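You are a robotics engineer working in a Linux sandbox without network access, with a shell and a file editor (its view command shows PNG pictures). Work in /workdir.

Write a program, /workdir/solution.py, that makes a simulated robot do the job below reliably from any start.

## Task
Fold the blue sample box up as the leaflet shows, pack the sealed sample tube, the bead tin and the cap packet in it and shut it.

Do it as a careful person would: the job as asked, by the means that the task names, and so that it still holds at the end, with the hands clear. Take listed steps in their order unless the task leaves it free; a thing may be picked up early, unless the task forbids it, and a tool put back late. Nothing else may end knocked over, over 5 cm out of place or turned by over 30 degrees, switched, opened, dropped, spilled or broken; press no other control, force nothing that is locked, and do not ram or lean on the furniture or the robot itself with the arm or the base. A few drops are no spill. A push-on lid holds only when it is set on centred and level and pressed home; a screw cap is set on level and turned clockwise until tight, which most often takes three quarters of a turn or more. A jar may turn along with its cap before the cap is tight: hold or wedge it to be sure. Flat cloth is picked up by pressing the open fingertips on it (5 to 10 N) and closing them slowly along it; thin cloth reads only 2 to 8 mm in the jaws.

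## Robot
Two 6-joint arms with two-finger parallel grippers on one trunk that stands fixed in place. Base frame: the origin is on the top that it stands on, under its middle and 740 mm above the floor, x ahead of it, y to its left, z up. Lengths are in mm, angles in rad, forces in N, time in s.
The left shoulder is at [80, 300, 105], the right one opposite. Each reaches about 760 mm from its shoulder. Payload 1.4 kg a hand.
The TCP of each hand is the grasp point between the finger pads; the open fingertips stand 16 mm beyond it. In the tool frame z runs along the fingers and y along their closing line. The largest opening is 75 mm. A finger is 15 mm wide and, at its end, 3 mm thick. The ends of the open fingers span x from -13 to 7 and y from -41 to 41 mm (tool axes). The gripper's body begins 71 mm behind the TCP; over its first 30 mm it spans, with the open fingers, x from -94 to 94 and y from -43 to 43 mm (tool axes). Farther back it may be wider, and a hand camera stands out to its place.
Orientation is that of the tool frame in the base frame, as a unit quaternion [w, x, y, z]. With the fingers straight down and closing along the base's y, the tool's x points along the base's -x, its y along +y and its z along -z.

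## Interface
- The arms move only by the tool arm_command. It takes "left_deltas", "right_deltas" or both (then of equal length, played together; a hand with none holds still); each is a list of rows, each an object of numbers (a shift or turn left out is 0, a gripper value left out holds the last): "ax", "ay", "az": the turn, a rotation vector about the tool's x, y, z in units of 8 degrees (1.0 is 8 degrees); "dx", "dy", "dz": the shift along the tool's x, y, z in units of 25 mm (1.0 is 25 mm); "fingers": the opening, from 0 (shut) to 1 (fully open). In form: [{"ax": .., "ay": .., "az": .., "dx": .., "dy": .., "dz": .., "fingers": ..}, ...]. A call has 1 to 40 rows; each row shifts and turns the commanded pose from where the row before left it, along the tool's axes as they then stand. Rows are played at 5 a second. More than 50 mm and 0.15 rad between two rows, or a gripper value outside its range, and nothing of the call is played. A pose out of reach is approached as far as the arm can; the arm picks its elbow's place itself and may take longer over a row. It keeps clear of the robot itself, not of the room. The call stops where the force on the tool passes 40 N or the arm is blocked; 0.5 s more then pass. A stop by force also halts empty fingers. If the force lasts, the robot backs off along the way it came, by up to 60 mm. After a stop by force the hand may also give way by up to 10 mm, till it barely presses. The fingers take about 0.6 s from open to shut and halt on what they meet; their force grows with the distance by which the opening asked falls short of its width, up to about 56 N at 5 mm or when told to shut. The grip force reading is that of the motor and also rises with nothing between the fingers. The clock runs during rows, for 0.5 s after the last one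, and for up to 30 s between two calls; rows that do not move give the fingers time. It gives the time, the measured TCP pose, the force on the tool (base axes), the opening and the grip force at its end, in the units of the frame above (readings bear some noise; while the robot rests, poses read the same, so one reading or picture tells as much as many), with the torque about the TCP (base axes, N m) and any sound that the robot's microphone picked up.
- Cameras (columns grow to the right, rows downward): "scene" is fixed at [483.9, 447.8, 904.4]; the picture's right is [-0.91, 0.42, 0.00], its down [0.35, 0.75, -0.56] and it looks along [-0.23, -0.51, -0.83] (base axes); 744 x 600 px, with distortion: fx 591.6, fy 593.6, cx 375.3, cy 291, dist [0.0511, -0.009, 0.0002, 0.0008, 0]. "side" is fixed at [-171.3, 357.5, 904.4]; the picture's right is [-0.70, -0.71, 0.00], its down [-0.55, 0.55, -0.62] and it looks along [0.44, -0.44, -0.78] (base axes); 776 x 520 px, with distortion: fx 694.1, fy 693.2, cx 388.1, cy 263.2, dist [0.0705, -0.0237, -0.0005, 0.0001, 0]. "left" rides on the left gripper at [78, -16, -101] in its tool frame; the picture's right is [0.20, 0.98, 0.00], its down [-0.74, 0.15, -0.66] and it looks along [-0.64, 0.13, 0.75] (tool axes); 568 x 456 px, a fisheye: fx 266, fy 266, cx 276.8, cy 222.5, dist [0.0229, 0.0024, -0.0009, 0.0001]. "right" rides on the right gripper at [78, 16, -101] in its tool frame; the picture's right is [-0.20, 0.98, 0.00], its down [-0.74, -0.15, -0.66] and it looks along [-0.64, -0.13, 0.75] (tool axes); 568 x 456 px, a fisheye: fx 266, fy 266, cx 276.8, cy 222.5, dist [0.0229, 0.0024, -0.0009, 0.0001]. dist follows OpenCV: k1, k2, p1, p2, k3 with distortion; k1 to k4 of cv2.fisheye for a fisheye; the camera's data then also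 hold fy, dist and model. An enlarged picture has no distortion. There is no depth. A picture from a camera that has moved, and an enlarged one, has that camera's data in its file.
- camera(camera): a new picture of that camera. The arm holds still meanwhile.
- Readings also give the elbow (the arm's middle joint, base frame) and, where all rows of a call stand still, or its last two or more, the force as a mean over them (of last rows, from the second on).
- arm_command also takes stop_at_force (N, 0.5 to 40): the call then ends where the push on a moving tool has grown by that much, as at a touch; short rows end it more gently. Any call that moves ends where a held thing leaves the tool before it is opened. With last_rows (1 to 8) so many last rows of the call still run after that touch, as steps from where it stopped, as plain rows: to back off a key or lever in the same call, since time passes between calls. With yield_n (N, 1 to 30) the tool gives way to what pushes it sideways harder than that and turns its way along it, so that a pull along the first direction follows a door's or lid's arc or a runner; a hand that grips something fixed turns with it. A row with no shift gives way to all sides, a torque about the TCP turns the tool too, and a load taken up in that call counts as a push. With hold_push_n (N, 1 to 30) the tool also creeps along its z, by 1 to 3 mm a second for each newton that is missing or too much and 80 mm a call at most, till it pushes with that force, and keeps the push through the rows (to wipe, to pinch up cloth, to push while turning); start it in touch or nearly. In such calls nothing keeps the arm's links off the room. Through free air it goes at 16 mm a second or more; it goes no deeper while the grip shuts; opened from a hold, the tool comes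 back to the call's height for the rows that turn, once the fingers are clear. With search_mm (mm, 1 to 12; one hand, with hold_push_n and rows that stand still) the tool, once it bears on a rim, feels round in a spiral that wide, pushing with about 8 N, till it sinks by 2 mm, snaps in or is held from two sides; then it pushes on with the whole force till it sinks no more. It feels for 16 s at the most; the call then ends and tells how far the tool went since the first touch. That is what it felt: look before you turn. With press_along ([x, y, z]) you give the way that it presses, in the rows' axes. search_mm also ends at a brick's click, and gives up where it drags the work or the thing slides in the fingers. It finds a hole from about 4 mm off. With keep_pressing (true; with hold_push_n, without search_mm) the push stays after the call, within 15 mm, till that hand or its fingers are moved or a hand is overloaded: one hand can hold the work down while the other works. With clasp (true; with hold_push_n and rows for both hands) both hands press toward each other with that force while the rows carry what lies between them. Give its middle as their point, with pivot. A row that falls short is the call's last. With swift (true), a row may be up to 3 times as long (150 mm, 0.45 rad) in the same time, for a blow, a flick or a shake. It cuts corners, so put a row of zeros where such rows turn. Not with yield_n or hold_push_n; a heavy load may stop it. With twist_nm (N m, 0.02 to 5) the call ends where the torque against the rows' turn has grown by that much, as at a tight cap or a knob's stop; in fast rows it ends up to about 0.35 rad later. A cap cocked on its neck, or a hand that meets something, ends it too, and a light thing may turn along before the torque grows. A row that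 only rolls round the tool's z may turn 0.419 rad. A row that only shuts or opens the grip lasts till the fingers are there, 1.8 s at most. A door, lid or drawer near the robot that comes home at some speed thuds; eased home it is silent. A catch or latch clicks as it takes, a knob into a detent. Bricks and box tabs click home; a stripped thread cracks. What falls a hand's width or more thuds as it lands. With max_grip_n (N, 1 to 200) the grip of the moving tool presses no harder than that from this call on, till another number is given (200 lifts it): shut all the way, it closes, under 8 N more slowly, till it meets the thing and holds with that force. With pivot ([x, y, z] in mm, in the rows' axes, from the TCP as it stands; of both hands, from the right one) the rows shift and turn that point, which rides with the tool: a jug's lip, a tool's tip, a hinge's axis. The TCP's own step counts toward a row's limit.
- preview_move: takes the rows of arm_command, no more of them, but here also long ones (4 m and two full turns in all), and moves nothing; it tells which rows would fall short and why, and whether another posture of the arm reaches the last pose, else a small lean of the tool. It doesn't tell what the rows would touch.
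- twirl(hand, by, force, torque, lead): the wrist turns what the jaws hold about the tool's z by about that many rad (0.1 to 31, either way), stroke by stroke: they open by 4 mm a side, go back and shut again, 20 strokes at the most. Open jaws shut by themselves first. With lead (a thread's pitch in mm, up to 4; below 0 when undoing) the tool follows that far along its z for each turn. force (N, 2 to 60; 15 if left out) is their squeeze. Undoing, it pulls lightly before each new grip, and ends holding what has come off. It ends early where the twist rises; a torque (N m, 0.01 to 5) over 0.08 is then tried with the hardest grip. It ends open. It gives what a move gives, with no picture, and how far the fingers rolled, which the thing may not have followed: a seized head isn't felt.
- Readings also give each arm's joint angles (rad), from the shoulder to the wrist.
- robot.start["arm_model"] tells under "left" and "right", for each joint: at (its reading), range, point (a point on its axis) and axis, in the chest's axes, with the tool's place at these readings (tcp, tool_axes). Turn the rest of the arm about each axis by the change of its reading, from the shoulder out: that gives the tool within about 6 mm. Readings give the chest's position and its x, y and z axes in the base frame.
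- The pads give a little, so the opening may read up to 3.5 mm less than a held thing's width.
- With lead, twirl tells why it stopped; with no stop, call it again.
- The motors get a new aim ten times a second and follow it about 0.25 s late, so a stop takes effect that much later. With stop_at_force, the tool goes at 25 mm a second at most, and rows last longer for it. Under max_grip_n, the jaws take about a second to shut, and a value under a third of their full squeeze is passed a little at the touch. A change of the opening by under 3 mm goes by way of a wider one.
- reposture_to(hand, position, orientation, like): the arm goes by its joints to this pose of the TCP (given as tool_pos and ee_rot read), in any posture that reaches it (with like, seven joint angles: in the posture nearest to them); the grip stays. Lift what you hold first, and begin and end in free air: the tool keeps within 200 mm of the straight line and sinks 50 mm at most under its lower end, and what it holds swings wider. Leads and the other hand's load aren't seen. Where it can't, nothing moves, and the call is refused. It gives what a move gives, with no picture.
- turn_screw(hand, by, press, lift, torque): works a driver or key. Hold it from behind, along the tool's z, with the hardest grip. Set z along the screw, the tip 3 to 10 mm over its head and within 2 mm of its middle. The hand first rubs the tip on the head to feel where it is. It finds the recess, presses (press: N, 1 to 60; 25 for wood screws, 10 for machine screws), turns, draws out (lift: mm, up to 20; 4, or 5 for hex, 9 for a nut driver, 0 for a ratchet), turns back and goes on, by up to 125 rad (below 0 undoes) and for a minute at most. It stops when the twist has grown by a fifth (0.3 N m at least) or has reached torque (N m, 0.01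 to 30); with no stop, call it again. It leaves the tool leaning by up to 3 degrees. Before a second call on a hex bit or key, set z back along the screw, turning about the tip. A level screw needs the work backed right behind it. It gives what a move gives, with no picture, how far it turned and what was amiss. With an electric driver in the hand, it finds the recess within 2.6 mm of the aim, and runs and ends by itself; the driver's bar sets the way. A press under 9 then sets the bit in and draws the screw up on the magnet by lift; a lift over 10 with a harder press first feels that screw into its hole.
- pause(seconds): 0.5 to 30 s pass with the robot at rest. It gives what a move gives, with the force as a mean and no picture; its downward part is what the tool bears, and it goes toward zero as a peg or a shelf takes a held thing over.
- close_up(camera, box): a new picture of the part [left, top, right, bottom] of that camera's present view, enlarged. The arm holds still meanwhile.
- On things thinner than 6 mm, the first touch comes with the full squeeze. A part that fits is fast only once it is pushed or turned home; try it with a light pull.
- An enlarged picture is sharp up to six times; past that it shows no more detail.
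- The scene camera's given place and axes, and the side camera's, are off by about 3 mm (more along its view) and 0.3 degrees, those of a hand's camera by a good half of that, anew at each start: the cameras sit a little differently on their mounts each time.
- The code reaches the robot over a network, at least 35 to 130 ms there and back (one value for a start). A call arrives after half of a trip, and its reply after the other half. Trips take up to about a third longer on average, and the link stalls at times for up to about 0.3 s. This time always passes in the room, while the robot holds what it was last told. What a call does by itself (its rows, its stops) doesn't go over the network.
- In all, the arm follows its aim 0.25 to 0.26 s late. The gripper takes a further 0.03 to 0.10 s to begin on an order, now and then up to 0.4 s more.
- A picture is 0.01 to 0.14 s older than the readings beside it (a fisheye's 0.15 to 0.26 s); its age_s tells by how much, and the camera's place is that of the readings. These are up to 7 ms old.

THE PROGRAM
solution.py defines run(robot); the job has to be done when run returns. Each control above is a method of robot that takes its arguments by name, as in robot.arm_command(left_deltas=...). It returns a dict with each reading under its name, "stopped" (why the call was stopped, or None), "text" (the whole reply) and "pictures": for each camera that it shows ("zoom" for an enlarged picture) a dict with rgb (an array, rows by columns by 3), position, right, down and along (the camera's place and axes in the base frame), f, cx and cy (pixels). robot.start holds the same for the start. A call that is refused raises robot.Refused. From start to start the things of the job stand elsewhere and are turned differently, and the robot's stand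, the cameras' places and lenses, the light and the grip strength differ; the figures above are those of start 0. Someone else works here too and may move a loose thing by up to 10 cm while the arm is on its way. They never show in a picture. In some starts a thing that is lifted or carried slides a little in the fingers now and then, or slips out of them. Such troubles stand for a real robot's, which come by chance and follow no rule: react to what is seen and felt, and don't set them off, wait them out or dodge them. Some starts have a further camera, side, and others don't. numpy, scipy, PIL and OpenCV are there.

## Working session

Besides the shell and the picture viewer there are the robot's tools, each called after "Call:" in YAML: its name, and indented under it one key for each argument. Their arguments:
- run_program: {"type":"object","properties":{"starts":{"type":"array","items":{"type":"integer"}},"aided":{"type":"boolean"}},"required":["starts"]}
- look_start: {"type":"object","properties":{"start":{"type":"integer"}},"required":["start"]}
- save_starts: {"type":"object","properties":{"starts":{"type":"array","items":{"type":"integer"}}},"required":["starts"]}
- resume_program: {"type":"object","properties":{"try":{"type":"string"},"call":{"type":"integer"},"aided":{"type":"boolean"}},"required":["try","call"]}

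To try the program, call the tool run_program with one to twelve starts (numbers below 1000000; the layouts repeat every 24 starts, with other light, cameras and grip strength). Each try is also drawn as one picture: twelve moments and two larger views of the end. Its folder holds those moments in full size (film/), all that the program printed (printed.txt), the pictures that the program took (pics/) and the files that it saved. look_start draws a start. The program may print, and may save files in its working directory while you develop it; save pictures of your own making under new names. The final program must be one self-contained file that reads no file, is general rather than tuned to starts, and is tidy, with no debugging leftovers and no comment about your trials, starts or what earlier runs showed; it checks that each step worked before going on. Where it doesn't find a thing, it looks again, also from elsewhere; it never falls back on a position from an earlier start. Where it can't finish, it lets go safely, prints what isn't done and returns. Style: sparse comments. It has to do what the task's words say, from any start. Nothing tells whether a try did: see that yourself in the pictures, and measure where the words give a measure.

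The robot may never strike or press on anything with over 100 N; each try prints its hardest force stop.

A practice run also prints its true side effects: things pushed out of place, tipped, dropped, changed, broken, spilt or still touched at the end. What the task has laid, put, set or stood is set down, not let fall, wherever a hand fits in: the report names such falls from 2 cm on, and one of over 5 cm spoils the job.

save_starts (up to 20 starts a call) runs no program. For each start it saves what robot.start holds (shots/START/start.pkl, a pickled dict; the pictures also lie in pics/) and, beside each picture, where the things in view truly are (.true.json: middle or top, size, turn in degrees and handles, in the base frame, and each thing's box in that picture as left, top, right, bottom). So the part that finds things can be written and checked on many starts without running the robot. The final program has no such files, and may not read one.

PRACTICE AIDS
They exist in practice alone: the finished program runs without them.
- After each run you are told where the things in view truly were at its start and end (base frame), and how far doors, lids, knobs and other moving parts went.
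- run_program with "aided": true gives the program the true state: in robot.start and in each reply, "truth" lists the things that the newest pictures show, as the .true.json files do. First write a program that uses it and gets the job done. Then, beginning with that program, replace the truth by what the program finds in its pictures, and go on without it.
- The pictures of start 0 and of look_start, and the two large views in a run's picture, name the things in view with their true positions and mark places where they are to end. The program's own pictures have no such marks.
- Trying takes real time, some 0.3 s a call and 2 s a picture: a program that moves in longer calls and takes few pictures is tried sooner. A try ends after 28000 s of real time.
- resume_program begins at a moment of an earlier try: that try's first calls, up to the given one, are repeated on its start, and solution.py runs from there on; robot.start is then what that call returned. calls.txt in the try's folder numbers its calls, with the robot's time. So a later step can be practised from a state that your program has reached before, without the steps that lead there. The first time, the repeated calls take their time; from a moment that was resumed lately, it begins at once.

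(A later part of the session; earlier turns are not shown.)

```bash
cd /workdir && cat src/c_belief.py src/d_rig.py
```

```text
# ---------------------------------------------------------------- what the robot believes

MOUNT_AT = {"left": vec(77.69, -16.12, -100.89 - TIP), "right": vec(77.61, 16.09, -100.18 - TIP)}
MOUNT_AXES = {h: given_pose({"position": 0, "right": vec(0.2027 * s, 0.9793, 0), "down": vec(-0.7384, 0.1527 * s, -0.6568),
                             "along": vec(-0.6432, 0.1332 * s, 0.754)})[1] for h, s in SIGN.items()}
PLAY = 0.13


class Belief:
    """One Kalman filter over the errors of arms and cameras, the box's place and its fold angles.

    Angles are in degrees. The measurements are the card's cut edges in any picture.
    """

    def __init__(self):
        self.at, spread = {}, []
        blocks = [("place", [30, 30, 6]), ("folds", [0.05] * len(HINGES))]
        for h in SIGN:
            blocks += [((h, "zero"), [1.5, 1.2, 1.2, 3, 3, 4]), ((h, "play"), [PLAY] * 6), ((h, "foot"), [7, 7, 5]),
                       ((h, "mount"), [2, 2, 2, 0.25, 0.25, 0.25]), ((h, "sag"), [1e-3, 0.06, 0.1, 0.3, 0.3, 1e-3])]
        blocks += [(c, [5, 5, 5, 0.4, 0.4, 0.4]) for c in ("scene", "side")]
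        for key, values in blocks:
            self.at[key] = slice(len(spread), len(spread) + len(values))
            spread += values
        self.x, self.P = np.zeros(len(spread)), np.diag(np.square(spread))

    def __getitem__(self, key):
        if key in HINGES:
            return self.x[self.at["folds"].start + HINGES.index(key)]
        return self.x[self.at[key]]

    def indices(self, key):
        if key in HINGES:
            return np.array([self.at["folds"].start + HINGES.index(key)])
        return np.arange(len(self.x))[self.at[key]]

    def assume(self, key, value, spread):
        i = self.indices(key)
        self.x[i], self.P[i], self.P[:, i] = value, 0, 0
        self.P[i, i] = np.square(spread)

    def loosen(self, key, spread):
        i = self.indices(key)
        self.P[i, i] += np.square(spread)

    def joint_error(self, hand, q):
        sag = (SAG + self[hand, "sag"]) * weight_torques(hand, q)
        return np.radians(self[hand, "zero"] + self[hand, "play"] + sag)

    def true_chain(self, hand, p, R):
        q = joints_for(hand, p, R)[0]
        points, axes, p, R = chain(hand, q + self.joint_error(hand, q))
        return points + self[hand, "foot"], axes, p + self[hand, "foot"], R

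    def reading_for(self, hand, p, R):
        q = joints_for(hand, p - self[hand, "foot"], R)[0]
        q = q - self.joint_error(hand, q - self.joint_error(hand, q))
        return chain(hand, q)[2:]

    def frames(self):
        return panel_frames(self["place"], self["folds"])

    def camera(self, pic):
        """The camera's true place and axes, and how each error moves it: (state index, point, turn, shift)."""
        name, none = pic["camera"], np.zeros(3)
        eye, axes = given_pose(pic)
        if name not in SIGN:
            e, i = self[name], self.indices(name)
            eye = eye + e[:3]
            motions = [(i[k], eye, none, d) for k, d in enumerate(np.eye(3))]
            motions += [(i[3 + k], eye, np.radians(d), none) for k, d in enumerate(np.eye(3))]
            return eye, exp(np.radians(e[3:])) @ axes, motions
        R = axes @ MOUNT_AXES[name].T
        p, R, motions = self.arm(name, eye - R @ MOUNT_AT[name], R)
        e, i = self[name, "mount"], self.indices((name, "mount"))
        eye = p + R @ (MOUNT_AT[name] + e[:3])
        motions += [(i[k], eye, none, R[:, k]) for k in range(3)]
        motions += [(i[3 + k], eye, np.radians(R[:, k]), none) for k in range(3)]
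        return eye, R @ exp(np.radians(e[3:])) @ MOUNT_AXES[name], motions

    def arm(self, hand, p, R):
        """The true pose for a reading, and how each error moves it."""
        torque = weight_torques(hand, joints_for(hand, p, R)[0])
        points, axes, p, R = self.true_chain(hand, p, R)
        motions = [(j, p, np.zeros(3), d) for j, d in zip(self.indices((hand, "foot")), np.eye(3))]
        for key, gain in (("zero", np.ones(6)), ("play", np.ones(6)), ("sag", torque)):
            motions += [(j, points[k], np.radians(axes[k]) * gain[k], np.zeros(3))
                        for k, j in enumerate(self.indices((hand, key)))]
        return p, R, motions

    def view(self, pic):
        return (pic, *self.camera(pic)[:2])

    def robot_hides(self, pic, eye, points):
        hidden = np.zeros(len(points), bool)
        rays = points - eye
        for hand, (p, R, opening, _) in pic["grippers"].items():
            joints, _, p, R = self.true_chain(hand, p, R)
            own = hand == pic["camera"]
            for solid, at, axes in gripper_parts(hand, p, R, opening)[:-1 if own else None]:
                hidden |= solid.hides((eye - at) @ axes, (points - at) @ axes, 2.5 if own else 4)
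            beads = np.linspace([joints[0] - 80 * Z, *joints[1:4]], joints[1:5], 7).reshape(-1, 3) - eye
            t = np.clip(rays @ beads.T / (rays * rays).sum(1)[:, None], 0, 1)
            hidden |= (np.linalg.norm(t[..., None] * rays[:, None] - beads, axis=2) < 42).any(1)
        return hidden

    def edges(self, frames, eye, chosen):
        """Where the chosen edge points lie on the face that the camera sees, with outward and lengthwise directions."""
        R = np.array([frames[n][0] for n in NAMES])[EDGE_PANEL[chosen]]
        t = np.array([frames[n][1] for n in NAMES])[EDGE_PANEL[chosen]]
        middle = np.einsum("nij,nj->ni", R, EDGE_POINT[chosen]) + t
        out = np.einsum("nij,nj->ni", R, EDGE_OUT[chosen])
        facing = (unit(eye - middle) * R[:, :, 2]).sum(1)
        points = middle + R[:, :, 2] * (np.sign(facing) * CARD / 2)[:, None]
        return points, out, np.cross(R[:, :, 2], out), np.abs(facing)

    def visible_edges(self, pic, frames, eye, axes, chosen):
        points, out, along, facing = self.edges(frames, eye, chosen)
        uv = project(pic, eye, axes, points)
        height, width = pic["rgb"].shape[:2]
        good = (facing > 0.17) & (uv > 4).all(1) & (uv < [width - 5, height - 5]).all(1)
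        if pic.get("model") == "fisheye":
            good &= np.linalg.norm(uv - [pic["cx"], pic["cy"]], axis=1) < 1.09 * pic["f"]
        probes = points - 1.2 * out
        probes += unit(eye - probes) * 1.0
        for name in NAMES:
            R, t = frames[name]
            good[good] = ~SLABS[name].hides((eye - t) @ R, (probes[good] - t) @ R)
        chosen, points, out, along, uv = chosen[good], points[good], out[good], along[good], uv[good]
        beyond = points + 3 * out
        beyond += 300 * unit(beyond - eye)
        on_card = np.zeros(len(chosen), bool)
        for k, name in enumerate(NAMES):
            R, t = frames[name]
            on_card |= SLABS[name].hides((eye - t) @ R, (beyond - t) @ R) & (EDGE_PANEL[chosen] != k)
        on_card &= points[:, 2] > 5
        tangent = unit(project(pic, eye, axes, points + along) - uv)
        normal = np.stack([-tangent[:, 1], tangent[:, 0]], 1)
        normal *= np.sign(((project(pic, eye, axes, points + out) - uv) * normal).sum(1))[:, None]
        return chosen, points, uv, normal, on_card

    def jacobian(self, pic, frames, eye, axes, motions, points, uv, normal, panels):
        g = np.stack([((project(pic, eye, axes, points + 0.1 * d) - uv) * normal).sum(1) * 10 for d in np.eye(3)], 1)
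        moment = np.cross(points, g)
        J = np.zeros((len(points), len(self.x)))
        for i, at, w, v in motions:
            J[:, i] = -(moment @ w + g @ (v - np.cross(w, at)))
        i = self.indices("place")
        J[:, i[:2]] = g[:, :2]
        J[:, i[2]] = np.radians(moment[:, 2] - g @ np.cross(Z, frames["floor"][1]))
        for k, (name, i) in enumerate(zip(HINGES, self.indices("folds"))):
            R, t = frames[name]
            w, at = np.radians(R @ PANELS[name][2]), R @ vec(*PANELS[name][1], CARD / 2) + t
            J[:, i] = (moment @ w - g @ np.cross(w, at)) * CARRIES[panels, k]
        return J

    @staticmethod
    def prepare(pic):
        if "blue" not in pic:
            blue = cv2.GaussianBlur(blueness(pic["rgb"]), (0, 0), 0.8)
            card = card_and_wood(pic["rgb"])[0]
            pic["blue"] = blue / max(25.0, float(np.median(blue[card])) if card.sum() > 200 else 70.0)
        return pic["blue"]

    def strongest_edges(self, pic, uv, normal, on_card, reach):
        """How far off the nearest clear edge lies; before other card a shaded panel may be the darker one."""
        offsets = np.arange(-reach - 1.5, reach + 1.6, 0.5)
        profile = np.nan_to_num(sample(self.prepare(pic), uv[:, None] + normal[:, None] * offsets[None, :, None]), nan=-9)
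        inside, outside = profile[:, :-4], profile[:, 4:]
        drop = np.maximum(inside - outside, 0.7 * on_card[:, None] * (outside - inside)) * (inside > 0.15) * (outside > -9)
        offsets, rows = offsets[2:-2], np.arange(len(uv))
        k = (np.minimum(drop, 0.5 + 0.1 * drop) * (1 - 0.3 * np.abs(offsets) / reach)).argmax(1)
        for _ in range(3):
            k = k.clip(1, len(offsets) - 2)
            k = k + np.stack([drop[rows, k - 1], drop[rows, k], drop[rows, k + 1]]).argmax(0) - 1
        k = k.clip(1, len(offsets) - 2)
        a, b, c = drop[rows, k - 1], drop[rows, k], drop[rows, k + 1]
        return offsets[k] + 0.5 * np.clip(0.5 * (a - c) / np.minimum(a - 2 * b + c, -1e-6), -1, 1), b > 0.18

    def fit(self, pics, mean, unsure):
        """Moves the state onto the edges. Returns its covariance, and which of the points in view matched."""
        prior = np.linalg.inv(self.P + 1e-9 * np.eye(len(self.x)))
        everything = np.flatnonzero(~moved_by(unsure)[EDGE_PANEL])
        free = [everything[~self.robot_hides(pic, eye, self.edges(self.frames(), eye, everything)[0])]
                for pic, eye, _ in map(self.view, pics)]
        for stage in range(12):
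            frames, found, widest = self.frames(), [], 0
            for pic, candidates in zip(pics, free):
                eye, axes, motions = self.camera(pic)
                chosen, points, uv, normal, on_card = self.visible_edges(pic, frames, eye, axes, candidates)
                if len(chosen) < 8:
                    found.append((np.zeros((0, len(self.x))), np.zeros(0), np.zeros(0, bool), 1))
                    continue
                J = self.jacobian(pic, frames, eye, axes, motions, points, uv, normal, EDGE_PANEL[chosen])
                doubt = np.percentile(np.sqrt(((J @ self.P) * J).sum(1)), 90)
                reach = max(min(2 * doubt, 40) * 0.62 ** stage, 2.5)
                widest = max(widest, reach)
                found.append((J, *self.strongest_edges(pic, uv, normal, on_card, reach), max(0.5, reach / 6)))
            step, start = np.zeros(len(self.x)), self.x - mean
            for inner in range(5):
                gain, pull = np.zeros_like(prior), np.zeros(len(self.x))
                for J, miss, good, scale in found:
                    scale = scale * (3 if inner == 0 else 1)
                    w = good / (1 + ((miss - J @ step) / scale) ** 2) / (2.5 * scale) ** 2
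                    gain += J.T @ (J * w[:, None])
                    pull += J.T @ (miss * w)
                step = np.linalg.solve(prior + gain, pull - prior @ start)
            self.x = self.x + step
            if widest <= 2.5 and max(np.abs(J @ step).max(initial=0) for J, *_ in found) < 0.6:
                break
        return np.linalg.inv(prior + gain), np.concatenate([good & (np.abs(miss - J @ step) < 1.2) for J, miss, good, _ in found])

    def update(self, pics, tries=1, unsure=()):
        """Learns from the pictures, leaving out what unsure hinges carry. Returns the share of edge points that matched."""
        mean, best = self.x.copy(), None
        root = np.linalg.cholesky(self.P + 1e-9 * np.eye(len(mean)))
        random = np.random.default_rng(0)
        for attempt in range(tries):
            self.x = mean + (root @ random.normal(size=len(mean)) if attempt else 0)
            P, matched = self.fit(pics, mean, unsure)
            if best is None or matched.sum() > best[0].sum():
                best = matched, self.x, P
            if matched.sum() > 0.7 * len(matched) > 40:
                break
        matched, x, P = best
        trusted = matched.sum() > max(25, 0.35 * len(matched))
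        self.x, self.P = (x, (P + P.T) / 2) if trusted else (mean, self.P)
        return matched.mean() if trusted else 0.0

    def votes(self, pic):
        """At half size: above zero where the picture shows card, below where it shows the table."""
        if "votes" not in pic:
            card, wood = card_and_wood(pic["rgb"][::2, ::2])
            pic["votes"] = np.float32(1.1 * card - 0.1 - 0.9 * (wood | greenness(pic["rgb"][::2, ::2])))
        return pic["votes"]

    def drawn(self, view, frames, which):
        mask = np.zeros(self.votes(view[0]).shape, np.uint8)
        for name in np.array(NAMES)[which]:
            uv = project(*view, OUTLINES[name] @ frames[name][0].T + frames[name][1]).clip(-2000, 2000)
            cv2.fillPoly(mask, [np.round(uv * 8).astype(np.int32)], 1, shift=4)
        return mask > 0

    def bare(self, pics, unsure):
        """The share of the box, as it is believed to lie, through which the table shows."""
        votes = np.concatenate([self.votes(pic)[self.drawn(self.view(pic), self.frames(), ~moved_by(unsure))] for pic in pics])
        return ((votes < -0.5).sum() + 10) / ((np.abs(votes) > 0.5).sum() + 10)

    def scan(self, pics, spans):
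        """The angles at which the card's edges and outline fit the pictures best; spans give least, likely and most."""
        moving, frames, views = moved_by(spans), self.frames(), list(map(self.view, pics))
        carried = np.flatnonzero(moving[EDGE_PANEL])
        weights = [self.votes(pic) * ~self.drawn((pic, eye, axes), frames, ~moving)
                   * (np.linalg.norm(eye - frames["floor"][1]) / pic["f"]) ** 2 / 17 for pic, eye, axes in views]

        def merit(angles):
            folds = self["folds"].copy()
            folds[[HINGES.index(name) for name in spans]] = angles
            frames = panel_frames(self["place"], folds)
            total = -0.3 * sum(min(abs(a - span[1]), 16) for a, span in zip(angles, spans.values()))
            for (pic, eye, axes), weight in zip(views, weights):
                total += weight[self.drawn((pic, eye, axes), frames, moving)].sum()
                free = carried[~self.robot_hides(pic, eye, self.edges(frames, eye, carried)[0])]
                chosen, _, *found = self.visible_edges(pic, frames, eye, axes, free)
                if len(chosen):
                    miss, good = self.strongest_edges(pic, *found, 3.5)
                    total += (good * (1 - (miss / 4.5) ** 2) - 0.2).sum()
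            return total

        step = 2.0 if len(spans) == 1 else 6.0
        best = max(product(*[np.arange(high, low - step, -step) for low, _, high in spans.values()]), key=merit)
        return max(product(*[np.minimum(a + vec(-1, 0, 1) * step / 2, span[2]) for a, span in zip(best, spans.values())]), key=merit)


# ---------------------------------------------------------------- moving and looking

def tool(pointing, camera_side):
    z = unit(vec(*pointing))
    y = unit(np.cross(z, camera_side))
    return np.stack([np.cross(y, z), y, z], 1)


def between(a, b, t):
    return Pose(a.p + (b.p - a.p) * t, a.R @ exp(log(a.R.T @ b.R) * t), a.opening + (b.opening - a.opening) * t,
                a.load + (b.load - a.load) * t)


class Rig:
    """Moves the fingertips through true poses and keeps the belief up to date."""

    def __init__(self, robot):
        self.robot, self.belief, self.reply = robot, Belief(), robot.start
        self.cameras = {n: robot.start["pictures"][n] for n in ("scene", "side") if n in robot.start["pictures"]}
        self.told = {h: self.read(h) for h in SIGN}
        self.moved, self.adrift, self.heard = set(), set(), ""
        self.barred = {h: [] for h in SIGN}

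    def read(self, hand):
        R = from_quat(self.reply[hand + "_ee_rot"])
        return Pose(vec(*self.reply[hand + "_tool_pos"]) + TIP * R[:, 2], R, self.reply[hand + "_opening"])

    def truly(self, hand, pose):
        return Pose(*self.belief.true_chain(hand, pose.p, pose.R)[2:], pose.opening, pose.load)

    def actual(self, hand):
        return self.truly(hand, self.read(hand))

    def aim(self, hand):
        return self.truly(hand, self.told[hand])

    def force(self, hand):
        return vec(*self.reply[hand + "_force"])

    def ease(self, hand, p, R):
        """As ease, but also shuns the poses where this arm has fallen short."""
        margin = ease(hand, p, R)
        for pose in self.barred[hand]:
            apart = np.linalg.norm(p - pose.p, axis=-1) / 200 + np.linalg.norm(R - pose.R, axis=(-2, -1)) / 4
            margin = np.minimum(margin, apart - 0.12)
        return margin

    def path(self, hand, goals, speed=220.0, start=None):
        """One pose for each row, from the present aim through the goals."""
        poses, last = [], start or self.aim(hand)
        for goal in goals:
            swing = np.linalg.norm(log(last.R.T @ goal.R))
            count = max(1, int(np.ceil(max(np.linalg.norm(goal.p - last.p) * 5 / speed,
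                                           swing / min(0.125, speed / 500),
                                           np.abs(goal.load - last.load)[:3].max() / 8) - 1e-6)))
            poses += [between(last, goal, (k + 1) / count) for k in range(count)]
            last = goal
        return poses

    def row(self, hand, pose):
        told = Pose(*self.belief.reading_for(hand, pose.p, pose.R), pose.opening, pose.load)
        old, new = leaning(hand, self.told[hand]), leaning(hand, told)
        self.told[hand] = told
        shift = old.R.T @ (new.p - TIP * new.R[:, 2] - old.p + TIP * old.R[:, 2]) / 25
        values = [*shift, *np.degrees(log(old.R.T @ new.R)) / 8, np.clip(pose.opening / FULL, 0, 1)]
        return dict(zip(("dx", "dy", "dz", "ax", "ay", "az", "fingers"), map(float, values)))

    def play(self, paths, carrying=False, **options):
        """Plays lists of poses, one for each hand. Card that slips out of the fingers ends it only if it is carried."""
        count = max(map(len, paths.values()))
        for first in range(0, count, 40):
            before = dict(self.told)
            rows = {hand + "_deltas": [self.row(hand, poses[min(k, len(poses) - 1)])
                                       for k in range(first, min(count, first + 40))] for hand, poses in paths.items()}
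            try:
                self.reply = self.robot.arm_command(**rows, **options)
            except self.robot.Refused as refusal:
                self.told = before
                raise Trouble(str(refusal)) from None
            self.moved |= set(paths)
            stop, text = self.reply["stopped"], self.reply["text"]
            self.heard += "".join(re.findall("heard: .*", text))
            if stop or "out of reach" in text:
                holding = {hand: self.aim(hand) for hand in SIGN if hand not in paths and self.told[hand].load.any()}
                self.adrift |= set(SIGN if stop else paths)
                for hand in self.adrift:
                    self.told[hand] = self.read(hand).opened(self.told[hand].opening)
                    if hand + " hand out of reach" in text and "other arm" not in text:
                        self.barred[hand].append(self.actual(hand))
                slip = re.search(r"row (\d+).*left the tool", stop or "")
                if carrying or not slip:
                    raise (Slip if slip else Trouble)(stop or "a pose was out of reach")
                for hand, pose in holding.items():
                    self.go(hand, pose)
                done = first + int(slip[1])
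                return self.play({hand: self.path(hand, poses[done:] or poses[-1:]) for hand, poses in paths.items()}, **options)
        for hand, poses in paths.items():
            # a stop leaves the arm's own aim unknown till the hand hangs free again
            astray = hand in self.adrift or np.linalg.norm(self.read(hand).p - self.told[hand].p) > 7 and np.linalg.norm(self.force(hand)) < 4
            if astray and poses[-1].p[2] > 55 and not poses[-1].load.any():
                self.told[hand] = self.read(hand).opened(self.told[hand].opening)
                self.adrift.discard(hand)

    def go(self, hand, *goals, speed=220.0, **options):
        return self.play({hand: self.path(hand, goals, speed)}, **options)

    def together(self, goals, speed):
        """Both hands go through their goals in step."""
        paths = {hand: [self.aim(hand)] for hand in goals}
        for stage in zip(*goals.values()):
            count = max(len(self.path(hand, [goal], speed, paths[hand][-1])) for hand, goal in zip(goals, stage))
            for hand, goal in zip(goals, stage):
                paths[hand] += [between(paths[hand][-1], goal, (k + 1) / count) for k in range(count)]
        return self.play({hand: poses[1:] for hand, poses in paths.items()})

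    def crossing(self, hand, goal, height, body, extra=0.0):
        """Poses that go up, over whatever of the box is in the way and down, the wrist turning as its joints allow."""
        ends = [feasible(hand, pose.shifted((max(0, height - pose.p[2]) + extra) * Z)) for pose in (self.aim(hand), goal)]
        first, last = (joints_for(hand, end.p, end.R)[0] for end in ends)
        poses = []
        for t in np.linspace(0, 1, 2 + int(np.abs(last - first).max() / 0.11)):
            p, R = chain(hand, first + (last - first) * t)[2:]
            line = between(*ends, t)
            poses.append(feasible(hand, Pose(vec(p[0], p[1], max(p[2], line.p[2])), R, line.opening)))
        card = card_points(self.belief.frames())[::2]
        points = np.vstack([pose.p + body @ pose.R.T for pose in poses])[:, None]
        lack = np.where(np.linalg.norm(points[..., :2] - card[:, :2], axis=2) < 24, card[:, 2] + 15 - points[..., 2], 0).max()
        return self.crossing(hand, goal, height, body, lack) if lack > 3 and not extra else poses + [goal]

    def travel(self, hand, goal, height=70.0, load=None):
        """Crosses to the goal; a load is given by its corners in the tool's axes."""
        body = UNDERSIDE if load is None else np.vstack([UNDERSIDE, load])
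        return self.go(hand, *self.crossing(hand, goal, height, body), speed=220 if load is None else 150, carrying=load is not None)

    def on_box(self, *poses):
        return [pose.placed(*self.belief.frames()["floor"]) for pose in poses]

    def wait(self, seconds):
        self.reply = self.robot.pause(seconds=float(np.clip(seconds, 0.5, 30)))

    def picture(self, camera, box=None):
        if box is None:
            pic = self.robot.camera(camera=camera)["pictures"][camera]
        else:
            pic = self.robot.close_up(camera=camera, box=[int(v) for v in box])["pictures"]["zoom"]
        for hand in self.moved:
            self.belief.assume((hand, "play"), 0, PLAY)
        self.moved = set()
        return dict(pic, camera=camera, grippers={h: self.read(h) for h in SIGN})

    def close_up(self, camera, points):
        whole = dict(self.cameras[camera], camera=camera)
        uv = project(*self.belief.view(whole), np.asarray(points))
        height, width = whole["rgb"].shape[:2]
        low, high = np.maximum(uv.min(0) - 8, 0), np.minimum(uv.max(0) + 8, [width, height])
        return self.picture(camera, [*low, *high] if (high - low).min() > 20 else None)

    def box_corners(self, names=NAMES):
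        frames = self.belief.frames()
        return np.vstack([SLABS[n].corners @ frames[n][0].T + frames[n][1] for n in names])

    def pictures(self, *cameras):
        corners = self.box_corners()
        corners = np.vstack([corners - 10, corners + 10, corners + 45 * Z])
        return [self.picture(c) if c in SIGN else self.close_up(c, corners)
                for c in cameras if c in SIGN or c in self.cameras]
```

```bash
cd /workdir && cat src/f_strokes.py src/z_run.py dev.py build.sh s.sh q.sh exp/f1.py exp/p2.py
```

```text
# ---------------------------------------------------------------- strokes, as poses in the box's frame

INNER, OUTER, MIDDLE = 1, -1, 0
LENGTH = {"side": 42.3, "wing": 34.3, "flap": 32.5, "rim": 46.8, "front": 44.7}
PRESS = 20.0
SIDES = ("side+", "side-")
WINGS = ("wing+", "wing-")


class Crease:
    """A section through a crease: u runs from it into the parent panel, which lies flat, and z up.

    A tilt above zero points the fingers the way of u. The inner finger is the one over the parent.
    """

    def __init__(self, name, at, flip, lean=0):
        _, pivot, axis, _ = PANELS[name]
        self.name, self.along, self.u = name, flip * axis, np.cross(axis, Z)
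        self.origin = vec(*pivot, 0) + at * self.along + 186 * Y * name.startswith("wing")
        self.length, self.press, self.lean = LENGTH.get(name.rstrip("+-")), PRESS, lean

    def pose(self, u, z, tilt, opening, finger=INNER, force=(0, 0)):
        at = self.origin + u * self.u + z * Z
        closing = cosd(tilt) * self.u + sind(tilt) * Z
        R = tool(sind(tilt) * self.u - cosd(tilt) * Z, self.along)
        pose = Pose(at - finger * closing * opening / 2 - 5 * abs(sind(self.lean)) * R[:, 2], R @ turn(Y, self.lean), opening)
        return pose.pushing(force[0] * self.u + force[1] * Z, at)

    def edge(self, angle):
        return vec(-self.length * cosd(angle) - CARD / 2 * sind(angle),
                   CARD / 2 + self.length * sind(angle) - CARD / 2 * cosd(angle))

    def stance(self, rest, overhang=0):
        """Where the inner finger stands so that the open outer one clears the panel's edge."""
        return min(FULL - 6 + self.edge(rest)[0] - overhang, 32 if self.name == "rim" else self.length + 3)

    def tilt(self, pose):
        return np.degrees(np.arcsin(pose.R[:, 2] @ self.u))

    def land(self, u):
        return [self.pose(u, 14, 2.6, FULL), self.pose(u, 4, 2.6, FULL), self.pose(u, CARD, 2.6, FULL, force=(0, -18))]

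    def lever(self, u, rest, peak):
        """The fingers squeeze the panel's edge toward the parent and lever it up, so that it does not slide on them."""
        poses, depth = [], self.edge(rest)[1] + 0.3
        for angle in np.arange(rest, min(peak, 100), 3):
            du, dz = vec(u, CARD) - self.edge(angle)
            tilt = np.degrees(np.arctan2(dz, du) + np.arcsin(depth / np.hypot(du, dz)))
            pose = self.pose(u, CARD, tilt, du * cosd(tilt) + dz * sind(tilt) - 2, force=(0, tilt / 6 - self.press))
            if angle + tilt < 46 or not poses:
                poses[:] = [poses[0] + [pose] if poses else [pose] * 4]
            elif len(poses) == 1 or len(poses[-1]) == 3:
                poses.append([pose])
            else:
                poses[-1].append(pose)
            if tilt < -31.5:
                break
        return poses

    def carry(self, u, first, first_tilt, peak):
        """The outer finger pushes the raised panel over and presses it toward the parent."""
        poses = []
        for angle in np.linspace(first, peak, 2 + int((peak - first) / 6)):
            du, dz = vec(u, CARD) - self.edge(angle)
            tilt = np.degrees(np.arctan2(dz + 0.45 * self.length * sind(angle), du - 0.45 * self.length * cosd(angle)))
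            tilt = max(tilt, -33, first_tilt - 0.62 * (angle - first))
            if angle + tilt < 90:
                opening = du * cosd(tilt) + dz * sind(tilt)
            else:
                opening = (u * sind(angle) + CARD / 2 * (1 + cosd(angle))) / sind(angle + tilt)
            more = np.clip((angle - 95) / 45, 0, 1) * vec(6, -8) * (1 if self.name in SIDES else 0.5)
            poses.append(self.pose(u, CARD, tilt, opening - 2, force=more - (0, self.press)))
        return poses

    def leave(self, u, last):
        tilt = self.tilt(last)
        return [last.pushing(-12 * Z), last.pushing(-10 * Z),
                self.pose(u, CARD, tilt, max(last.opening + 10, 45), force=(0, -9)),
                self.pose(u, CARD, tilt * 0.7, FULL, force=(0, -9)), self.pose(u, 4, tilt * 0.6, FULL),
                self.pose(u, 12, tilt / 2, FULL), self.pose(u, 55, 0, FULL)]


def from_end(end, lean):
    """Axes of a hand that leans in over the front (-1) or back (1) end of the box, its camera outward."""
    return tool((0, -end * sind(lean), -cosd(lean)), end * Y)


def holding_down(y, lean, opening):
    R = from_end(np.sign(y), lean)
    low = vec(0, y, CARD + 6 * sind(lean))
    return [Pose(low - 55 * R[:, 2], R, opening), Pose(low + 10 * Z, R, opening), Pose(low + 1.5 * Z, R, opening),
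            Pose(low, R, opening).pushing(-PRESS * Z)]


def ear_sweep(frames, name, lean, first):
    """One fingertip goes round the ear's crease and pushes the ear before it, low down, where the side gives least."""
    end, side = np.sign(PANELS[name][1][1]), int(name[-1] + "1")
    radius, peak = (36, 165) if end > 0 else (41, 146)
    height, opening = 12.0, 36
    finger = np.array([(x, y, -h) for h in range(0, 45, 2) for x in (6, -5 - h) for y in (0, 2 + 0.21 * h)])
    side_R, side_t = frames[PANELS[name][0]]
    poses = []
    for angle in np.linspace(first, peak, 2 + int((peak - first) / 9)):
        roll = turn(Y, side * np.interp(angle, (40, 100), (14, 0)))
        R, outward = roll @ from_end(end, lean), side * roll[:, 0]
        points = finger * (1, np.sign(R[:, 1] @ outward), 1) @ R.T
        F = side_R @ turn(PANELS[name][2], angle)
        inward, along = F[:, 2], end * F[:, 1]
        touch = side_R @ vec(side * (80 + height), end * 65.7, CARD / 2) + side_t + radius * along
        touch = vec(touch[0] - side * np.interp(angle, (0, 25, 55, 100), (0, 11, 9, 0)), touch[1], height)
        depth = np.where(points[:, 2] < 41 - height, points @ inward, -99)
        weights = np.exp((depth - depth.max()) / 2.5)
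        tip = touch - (depth.max() + CARD / 2) * inward - weights @ (points @ along) / weights.sum() * along
        tip = vec(tip[0], tip[1] if angle > 15 else end * (68 + radius), height)
        poses.append(Pose(tip - outward * opening / 2, R, opening))
    return poses


def front_curl(crease, rest):
    """A fingertip gets under the front panels, stands them up, lays the inner wall on the ears and draws it back down.

    That creases the rim alone, and so deeply that it later lies flat on the ears.
    """
    first = max(0, rest - 16)
    up = [crease.pose(-59 * cosd(a), 2.5 + 59 * sind(a), 42 - a / 10, 45, OUTER, 3 * (a > first) * vec(sind(a), cosd(a)))
          for a in np.linspace(first, 90, 2 + int((90 - first) / 10))]
    start = [up[0].shifted(-44 * crease.u + lift * Z) for lift in (45, 0)]
    up += [crease.pose(u, z, 33, 45, OUTER, force)
           for u, z, force in ((8, 61, (7, -2)), (16, 59, (5, -5)), (20, 54, (3, -7)), (21, 48, (1, -8)), (21, 48, (1, -8)))]
    down = []
    for front, rim in ((80, 92), (70, 96), (60, 99), (50, 103), (40, 109), (30, 116), (20, 124), (12, 132)):
        slope = front + rim
        at = 43.2 * vec(-cosd(front), sind(front)) + 21 * vec(-cosd(slope), sind(slope)) + (-sind(slope), 1.5 - cosd(slope))
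        down.append(crease.pose(*at, 33, 45, OUTER, (np.interp(front, (12, 80), (3.5, 1)), -7)))
    away = [crease.pose(u, z, 33, 45, OUTER) for u, z in ((-38, 30), (-55, 36), (-70, 50), (-80, 90))]
    return start, up, down, away


def front_roll(crease, rest):
    """The outer finger gets under the front wall and raises it; the inner one rolls the rest over the ears and home."""
    up = []
    for angle in np.linspace(rest - 10, 92, 2 + int((102 - rest) / 6)):
        slope = max(angle, 55)
        u, z = crease.edge(angle) + 14 * vec(cosd(slope), -sind(slope))
        up.append(crease.pose(u, max(z, 3), 35, FULL, OUTER, 4.5 * (angle > rest) * vec(sind(slope), cosd(slope))))
    start = [up[0].shifted(-32 * crease.u + lift * Z) for lift in (50, 0)]
    over = [crease.pose(-CARD / 2, z, tilt, opening, OUTER, (5, 0))
            for z, tilt, opening in ((29, 42, FULL), (27, 50, FULL), (26, 50, 62), (26, 46, 54), (27, 36, 49))]
    # the tabs drag on the floor at the last, and jam unless the finger's face pushes the wall's very end
    for u, z, tilt, down in ((37, 46, 25, 5), (37, 40, 20, 6), (36, 34, 14, 7), (35, 28, 9, 6), (33, 22, 5, 4), (31, 16, 2, 2),
                             (30, 10, 0, 0), (29, 6, 0, 0), (25, 5.5, 0, 0), (21, 5.5, 0, 0), (17, 5.5, 0, 0), (12, 5.5, 0, 0)):
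        over += [crease.pose(u, z, tilt, (u + CARD / 2) / cosd(tilt), INNER, (3, -down))] * (1 + (z > 20))
    return start, up, over, crease.pose(3.35, 8, 0, 0, MIDDLE)


def along_lid(*angles, last):
    """A point on the back wall, the lid or the flap, in the back crease's section; and the way that its panel faces in."""
    slopes = np.cumsum(angles)
    lengths = vec(*(43, 128)[:len(angles) - 1], last)
    return vec(-lengths @ cosd(slopes), CARD / 2 + lengths @ sind(slopes)), vec(sind(slopes[-1]), cosd(slopes[-1]))


def back_lift(crease, flap):
    """The fingers tip the lid up by its flap, then go in under it and push the back wall upright."""
    def held(angle):
        return crease.pose(*along_lid(0.8 * angle, 0.3 * angle, flap, last=12)[0], 90 - flap - angle, 0, MIDDLE)

    def beside(pose):
        return [pose.opened(30), pose.shifted(-45 * pose.R[:, 2]).opened(30)]

    tip = beside(held(0))[::-1] + [held(a) for a in (0, 0, 0, 0, 14, 28, 40) + (44,) * 12 + (24,)] + beside(held(24))
    push = [crease.pose(u, z, 50, 0, MIDDLE, (force, 0)) for u, z, force in (
        (-215, 90, 0), (-215, 40, 0), (-195, 9, 0), (-140, 10, 0), (-122, 36, 0), (-95, 42, 1), (-55, 26, 1), (-30, 21, 2),
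        (-19, 28, 3), (-10, 33, 4), (-2, 34, 7), (-2, 34, 7))]
    return tip, push, [crease.pose(u, z, 50, 0, MIDDLE) for u, z in ((-25, 26), (-80, 30), (-130, 60))]


def lid_strokes(back, front, wall, lid):
    """Speeds, and pairs of poses for the hand behind the box and the hand before it.

    The first pushes the lid over and then holds it, one finger backing the wall. The second steadies the box,
    bends the flap in with its upper finger while the lower one rides on the front wall, and presses the lid down.
    """
    def push(wall, lid, gap, force):
        at, inward = along_lid(wall, lid, last=52)
        return back.pose(*at - (gap + CARD / 2) * inward, 52, 58, INNER, force * inward)

    def hold(lid, force=0):
        return back.pose(-CARD / 2, 34, np.interp(lid, (45, 70, 90), (54, 31, 13)), 58, OUTER, (force, -2.5))

    def before(gap, z, opening, *force):
        return front.pose(-CARD / 2 - gap, z, 68, opening, OUTER, force or (0, 0))

    def above(z, force=0):
        return front.pose(22, z, 40, 0, MIDDLE, (0, -force))

    start = push(wall - 10, lid, 15, 0)
    over = [push(wall, lid, 0, 0), push((wall + 90) / 2, lid + 4, 0, 1.5), push(90, max(lid + 8, 26), 0, 3),
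            push(90, max(lid + 8, 45), 0, 3), hold(max(lid + 8, 55), 4), hold(69, 4)]
    clear = hold(70).shifted(-4 * back.u)
    return [
        (120, [(start.shifted(-70 * back.u), before(35, 55, 0)), (start, before(12, 35, 0))]),
        (60, [(pose, before(0, 35, 0, force, 0)) for pose, force in zip(over, (0, 1.5, 3, 3, 4, 4))] + [(hold(69), before(1, 35, 0))]),
        (120, [(hold(69), before(*at)) for at in ((45, 35, 0), (45, 68, 36), (8, 68, 36))]),
        (30, [(hold(69), before(8, 50, 36)), (hold(71, 1), before(8, 34, 36, 0, -2)), *[(hold(71, 13), before(0, 33, 36, 13, 0))] * 2,
              (hold(80, 11), before(0, 17, 36, 11, -6)), (hold(83), before(2, 17, 36))]),
        (120, [(hold(83), pose) for pose in (before(25, 25, 36), before(25, 85, 0), above(80))]),
        (40, [(hold(82), above(62)), (hold(82), above(48, 2)), *[(hold(80, 5), above(45, 1.5))] * 10, (clear, above(45, 1.5))]),
        (100, [(clear.shifted(-36 * back.u + 40 * Z), pose) for pose in (above(45, 1.5), above(55), above(115))])]


def run(robot):
    job = Job(robot)
    steps = {"finding the blank": job.survey, "raising the sides": job.raise_sides, "turning the ears in": job.turn_ears,
             "bending the rim": job.curl_front, "locking the front wall": job.roll_front, "raising the wings": job.raise_wings,
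             "raising the flap": job.raise_flap, "raising the back wall": job.raise_back, "packing": job.pack,
             "shutting the lid": job.shut}
    for done, step in enumerate(steps.values()):
        try:
            job.persist(step)
        except Trouble as trouble:
            print(f"Stopped because {trouble}. Not done: {', '.join(list(steps)[done:])}.")
            break
    job.stand_clear()


# ---------------------------------------------------------------- development aids
import pickle, time, sys
np.set_printoptions(precision=1, suppress=True, linewidth=200)
OUT = open("out.txt", "a", buffering=1)
def say(*a): print(*a, file=OUT)
SHORT = {"left side":"side-","right side":"side+","left front ear":"fore-","right front ear":"fore+","left back ear":"hind-","right back ear":"hind+","left lid wing":"wing-","right lid wing":"wing+","front wall":"front","wall top":"rim","inner wall":"inner","back wall":"back","lid":"lid","lid flap":"flap"}
LAST = {}
def truth(rig, every=False):
    s = ""
    for t in rig.reply.get("truth") or []:
        if t["name"] == "blue sample box":
            v = "box %g %g %g z%g t%g " % (*t["centre"][:2], t["yaw"], t["centre"][2], t["tilt"])
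            if v != LAST.get("box") or every: s = v + s
            LAST["box"] = v
        if t["name"] in ("sealed sample tube", "bead tin", "cap packet"):
            v = "%s %s %g t%g " % (t["name"].split()[-1], inbox(rig, vec(*t["centre"])).round(), round(wrap(t["yaw"] - rig.belief["place"][2])), t["tilt"])
            k = (*t["centre"], t["yaw"])
            if np.abs(np.subtract(k, LAST.setdefault(t["name"], k))).max() > 1.5: s += v; LAST[t["name"]] = k
        n = SHORT.get(t["name"][16:])
        if n and (abs(t["now"] - LAST.get(n, 0)) >= 1.5 or every and abs(t["now"]) > 1.5): s += "%s=%.0f " % (n, t["now"]); LAST[n] = t["now"]
    return s
def angle(rig, name):
    return next((t["now"] for t in rig.reply.get("truth") or [] if SHORT.get(t["name"][16:]) == name), np.nan)
def inbox(rig, p):
    F = rig.belief.frames()["floor"]; return (p - F[1]) @ F[0]
def show(rig, tag, *hands):
    s = "%5.1f #%d %s" % (rig.reply["clock"], rig.robot.n, tag)
    B = rig.belief.frames()["floor"][0]
    for h in hands:
        a, m = rig.actual(h), rig.aim(h)
        s += " |%s %s d%s r%s F%s o%.1f g%.0f" % (h[0], inbox(rig, a.p), (a.p - m.p) @ B, np.degrees(log(a.R @ m.R.T)) @ B, np.round(rig.force(h) @ B).astype(int), a.opening, rig.reply[h + "_finger_force"])
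    extra = [l[:150] for l in rig.reply["text"].split("\n") if l and not l.startswith(("left_", "right_", "chest", "clock", "stops so far", "left joints", "right joints"))]
    say(" ".join(s.split()), truth(rig), extra or "")
TRAVEL = [0]
def caller(d=2):
    f = sys._getframe(d)
    while f.f_code.co_name in ("go", "travel", "play", "move", "both", "together", "<lambda>"): f = f.f_back
    return "%s:%d" % (f.f_code.co_name, f.f_lineno)
_play, _update, _wait = Rig.play, Belief.update, Rig.wait
CUT = [0]
def play(rig, paths, **o):
    RIG[:] = [rig]; n = max(map(len, paths.values())); k = CUT[0] if CUT[0] and caller(2).split(":")[0] not in ("hold_down", "let_go", "park", "carry") and not TRAVEL[0] else n
    for first in range(0, n, k):
        try: _play(rig, {h: p[first:first + k] or p[-1:] for h, p in paths.items()}, **o)
        finally: show(rig, caller(), *paths)
def wait(rig, s):
    _wait(rig, s); show(rig, "wait")
RIG = []
def update(b, pics, tries=1, unsure=()):
    t0 = time.time(); n = _update(b, pics, tries, unsure); err = ""
    if RIG:
        for h in HINGES:
            e = b[h] - angle(RIG[0], h)
            if abs(e) > 4 and h not in unsure: err += " !%s %.0f(%.0f)" % (h, b[h], b[h] - e)
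        for t in RIG[0].reply.get("truth") or []:
            if t["name"] == "blue sample box" and np.linalg.norm(b["place"][:2] - t["centre"][:2]) > 9: err += " !!place %s" % t["centre"][:2]
    say("   seen", ",".join(p["camera"][:2] for p in pics), "%.2f bare %.2f" % (n, b.bare(pics, unsure)), b["place"], err)
    return n
Rig.play, Belief.update, Rig.wait = play, update, wait
def save(job, name):
    rig = job.rig
    pickle.dump((rig.belief.x, rig.belief.P, {h: tuple(t) for h, t in rig.told.items()}, {n: dict(c, rgb=c["rgb"].shape) for n, c in rig.cameras.items()},
                 {k: v for k, v in vars(job).items() if k not in ("rig", "belief", "site") and not callable(v)}, vars(job.site), rig.robot.n), open(name + ".pkl", "wb"))
    say("SAVED", name, "call", rig.robot.n, truth(rig, True))
class Counted:
    def __init__(self, robot): self.r, self.n, self.start = robot, 0, robot.start
    def __getattr__(self, k):
        f = getattr(self.r, k)
        if k == "Refused": return f
        def g(**a):
            self.n += 1
            return f(**a)
        return g
JOB = globals().get("Job", Folder)
def restore(robot, path, call=None, place=None, **angles):
    x, P, told, cams, extra, site, n = pickle.load(open("/workdir/runs/" + path + ".pkl", "rb"))
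    robot = Counted(robot); robot.n = n; robot.start = dict(robot.pause(seconds=0.5), pictures={n: dict(c, rgb=np.zeros(c["rgb"], np.uint8)) for n, c in cams.items()})
    job = JOB(robot); rig = job.rig; rig.belief.x, rig.belief.P, rig.told = x, P, {h: Pose(*t) for h, t in told.items()}
    vars(job).update(extra); job.site = Site.__new__(Site); vars(job.site).update(site)
    RIG[:] = [rig]; truth(rig)
    if call:
        robot.n = call + 1; rig.told = {h: rig.read(h) for h in SIGN}; rig.moved = set(SIGN)
    if place: rig.belief.assume("place", place, [5, 5, 2])
    for k, v in angles.items(): rig.belief.assume(k.replace("P", "+").replace("M", "-"), v, 1.5)
    return job
def begin(robot):
    job = JOB(Counted(robot)); RIG[:] = [job.rig]
    return job
ALL = ["survey", "raise_sides", "turn_ears", "curl_front", "roll_front", "raise_wings", "raise_flap", "raise_back", "pack", "shut"]
LIMIT = [3]
def steps(job, *names):
    for name in names:
        say("=====", name); fails = []
        def step():
            try: return getattr(job, name)()
            except Trouble as e:
                say("TROUBLE", name, str(e)[:150]); fails.append(e)
                if len(fails) >= LIMIT[0]: raise RuntimeError("giving up")
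                raise
        job.persist(step); save(job, name)
_station, _scan = Folder.station, Belief.scan
def station(job, plans, squared=False):
    t0 = time.time(); k = _station(job, plans, squared)
    say("station", [(c.name, int(c.along[0] + c.along[1]), c.lean) if isinstance(c, Crease) else c for c in (k if isinstance(k, tuple) else [k])], "%.1fs" % (time.time() - t0), job.belief["place"], "margin %.2f" % job.reach(job.belief["place"][None], plans[k])[0], "crowd %.0f" % job.site.crowding(job.belief["place"][None], job.belief["folds"])[0])
    return k
def scan(b, pics, spans):
    a = _scan(b, pics, spans); say("   scan", *["%s %.0f..%.0f -> %.0f true %.0f" % (n, s[0], s[2], v, angle(RIG[0], n)) for (n, s), v in zip(spans.items(), a)])
    return a
Folder.station, Belief.scan = station, scan
_find = find_thing
FULLN = {"sample tube": "sealed sample tube"}
def find_thing(name, view, around, span):
    r = _find(name, view, around, span)
    if span > 12: pickle.dump((name, ({k: v for k, v in view[0].items() if k not in ("blue", "grippers")}, *view[1:]), around, span, RIG[0].reply.get("truth")), open("find%03d_%s.pkl" % (RIG[0].robot.n, name[-3:]), "wb"))
    T = [t for t in RIG[0].reply.get("truth") or [] if t["name"] == FULLN.get(name, name)]
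    if span == 12: say("   find", name, "%.2f" % r[0], r[1], r[2], "true", [(t["centre"], t["yaw"]) for t in T])
    return r
_look, _pictures = Folder.look, Rig.pictures
SHOT = []
def pictures(rig, *cams):
    SHOT[:] = _pictures(rig, *cams); return list(SHOT)
def look(job, cameras, moved=(3, 3, 1)):
    ranges = dict(job.doubt)
    x, P = job.belief.x.copy(), job.belief.P.copy()
    try: return _look(job, cameras, moved)
    finally: keep(job, x, P, moved, ranges)
def keep(job, x, P, moved, ranges):
    pics = [{k: cv2.imencode(".png", v)[1] if k == "rgb" else {h: tuple(g) for h, g in v.items()} if k == "grippers" else v for k, v in p.items() if k != "blue"} for p in SHOT]
    pickle.dump((pics, x, P.astype(np.float32), moved, ranges, job.rig.reply.get("truth")), open("look%03d.pkl" % job.rig.robot.n, "wb"))
Folder.look, Rig.pictures = look, pictures
_travel = Rig.travel
def travel(rig, *a, **k):
    TRAVEL[0] = 1
    try: return _travel(rig, *a, **k)
    finally: TRAVEL[0] = 0
Rig.travel = travel
#!/bin/bash
# usage: build.sh exp/file.py   (development build)
cd /workdir; cat src/[a-y]_*.py dev.py $1 > solution.py; python3 -m py_compile solution.py
#!/bin/bash
# summary of a batch: s.sh RUN [width]
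cd /workdir
for d in runs/$1_*; do echo "## $d"; grep -E "TROUBLE|SAVED|END|!!|stopped|out of reach" $d/out.txt | sed -E 's/ r\[[^]]*\]//g; s/\.[0-9]?([] ])/\1/g; s/\[ +/[/g; s/ z[012] t0//; s/ g0//g; s/^SAVED ([a-z_]+) call ([0-9]+).*/\1:\2/' | cut -c1-${2:-200} | awk '/^[a-z_]+:[0-9]+$/{printf "%s ",$0; n=1; next}{if(n)print ""; n=0; print}END{if(n)print ""}'; grep -A40 Traceback $d/printed.txt | tail -3 | cut -c1-200; done; date +%T
#!/bin/bash
# compact log: q.sh [lines] [run]
cd /workdir; d=${2:-$(ls -d runs/* | tail -1)}; echo $d
sed -E 's/^[0-9.]+ //; s/ r\[[^]]*\]//g; s/\.[0-9]?([] ])/\1/g; s/\[ /[/g; s/ z[012] t0//; s/ g0//g; s/\(the readings are from after the stop\)//' $d/out.txt | tail -${1:-60} | cut -c1-${3:-190}; grep -A30 Traceback $d/printed.txt | tail -1 | cut -c1-200; date +%T
def run(robot):
    job = begin(robot)
    try: steps(job, *ALL)
    except RuntimeError: return
    job.stand_clear()
    job.rig.pictures("scene")
    say("END", truth(job.rig, True))
def run(robot):
    job = restore(robot, "065_start13/pack")
    job.shut(); save(job, "shut")
    say(job.belief["back"], job.belief["lid"])
    job.park("left"); job.park("right")
    job.rig.wait(20)
    job.rig.pictures("scene", "left", "right")
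```

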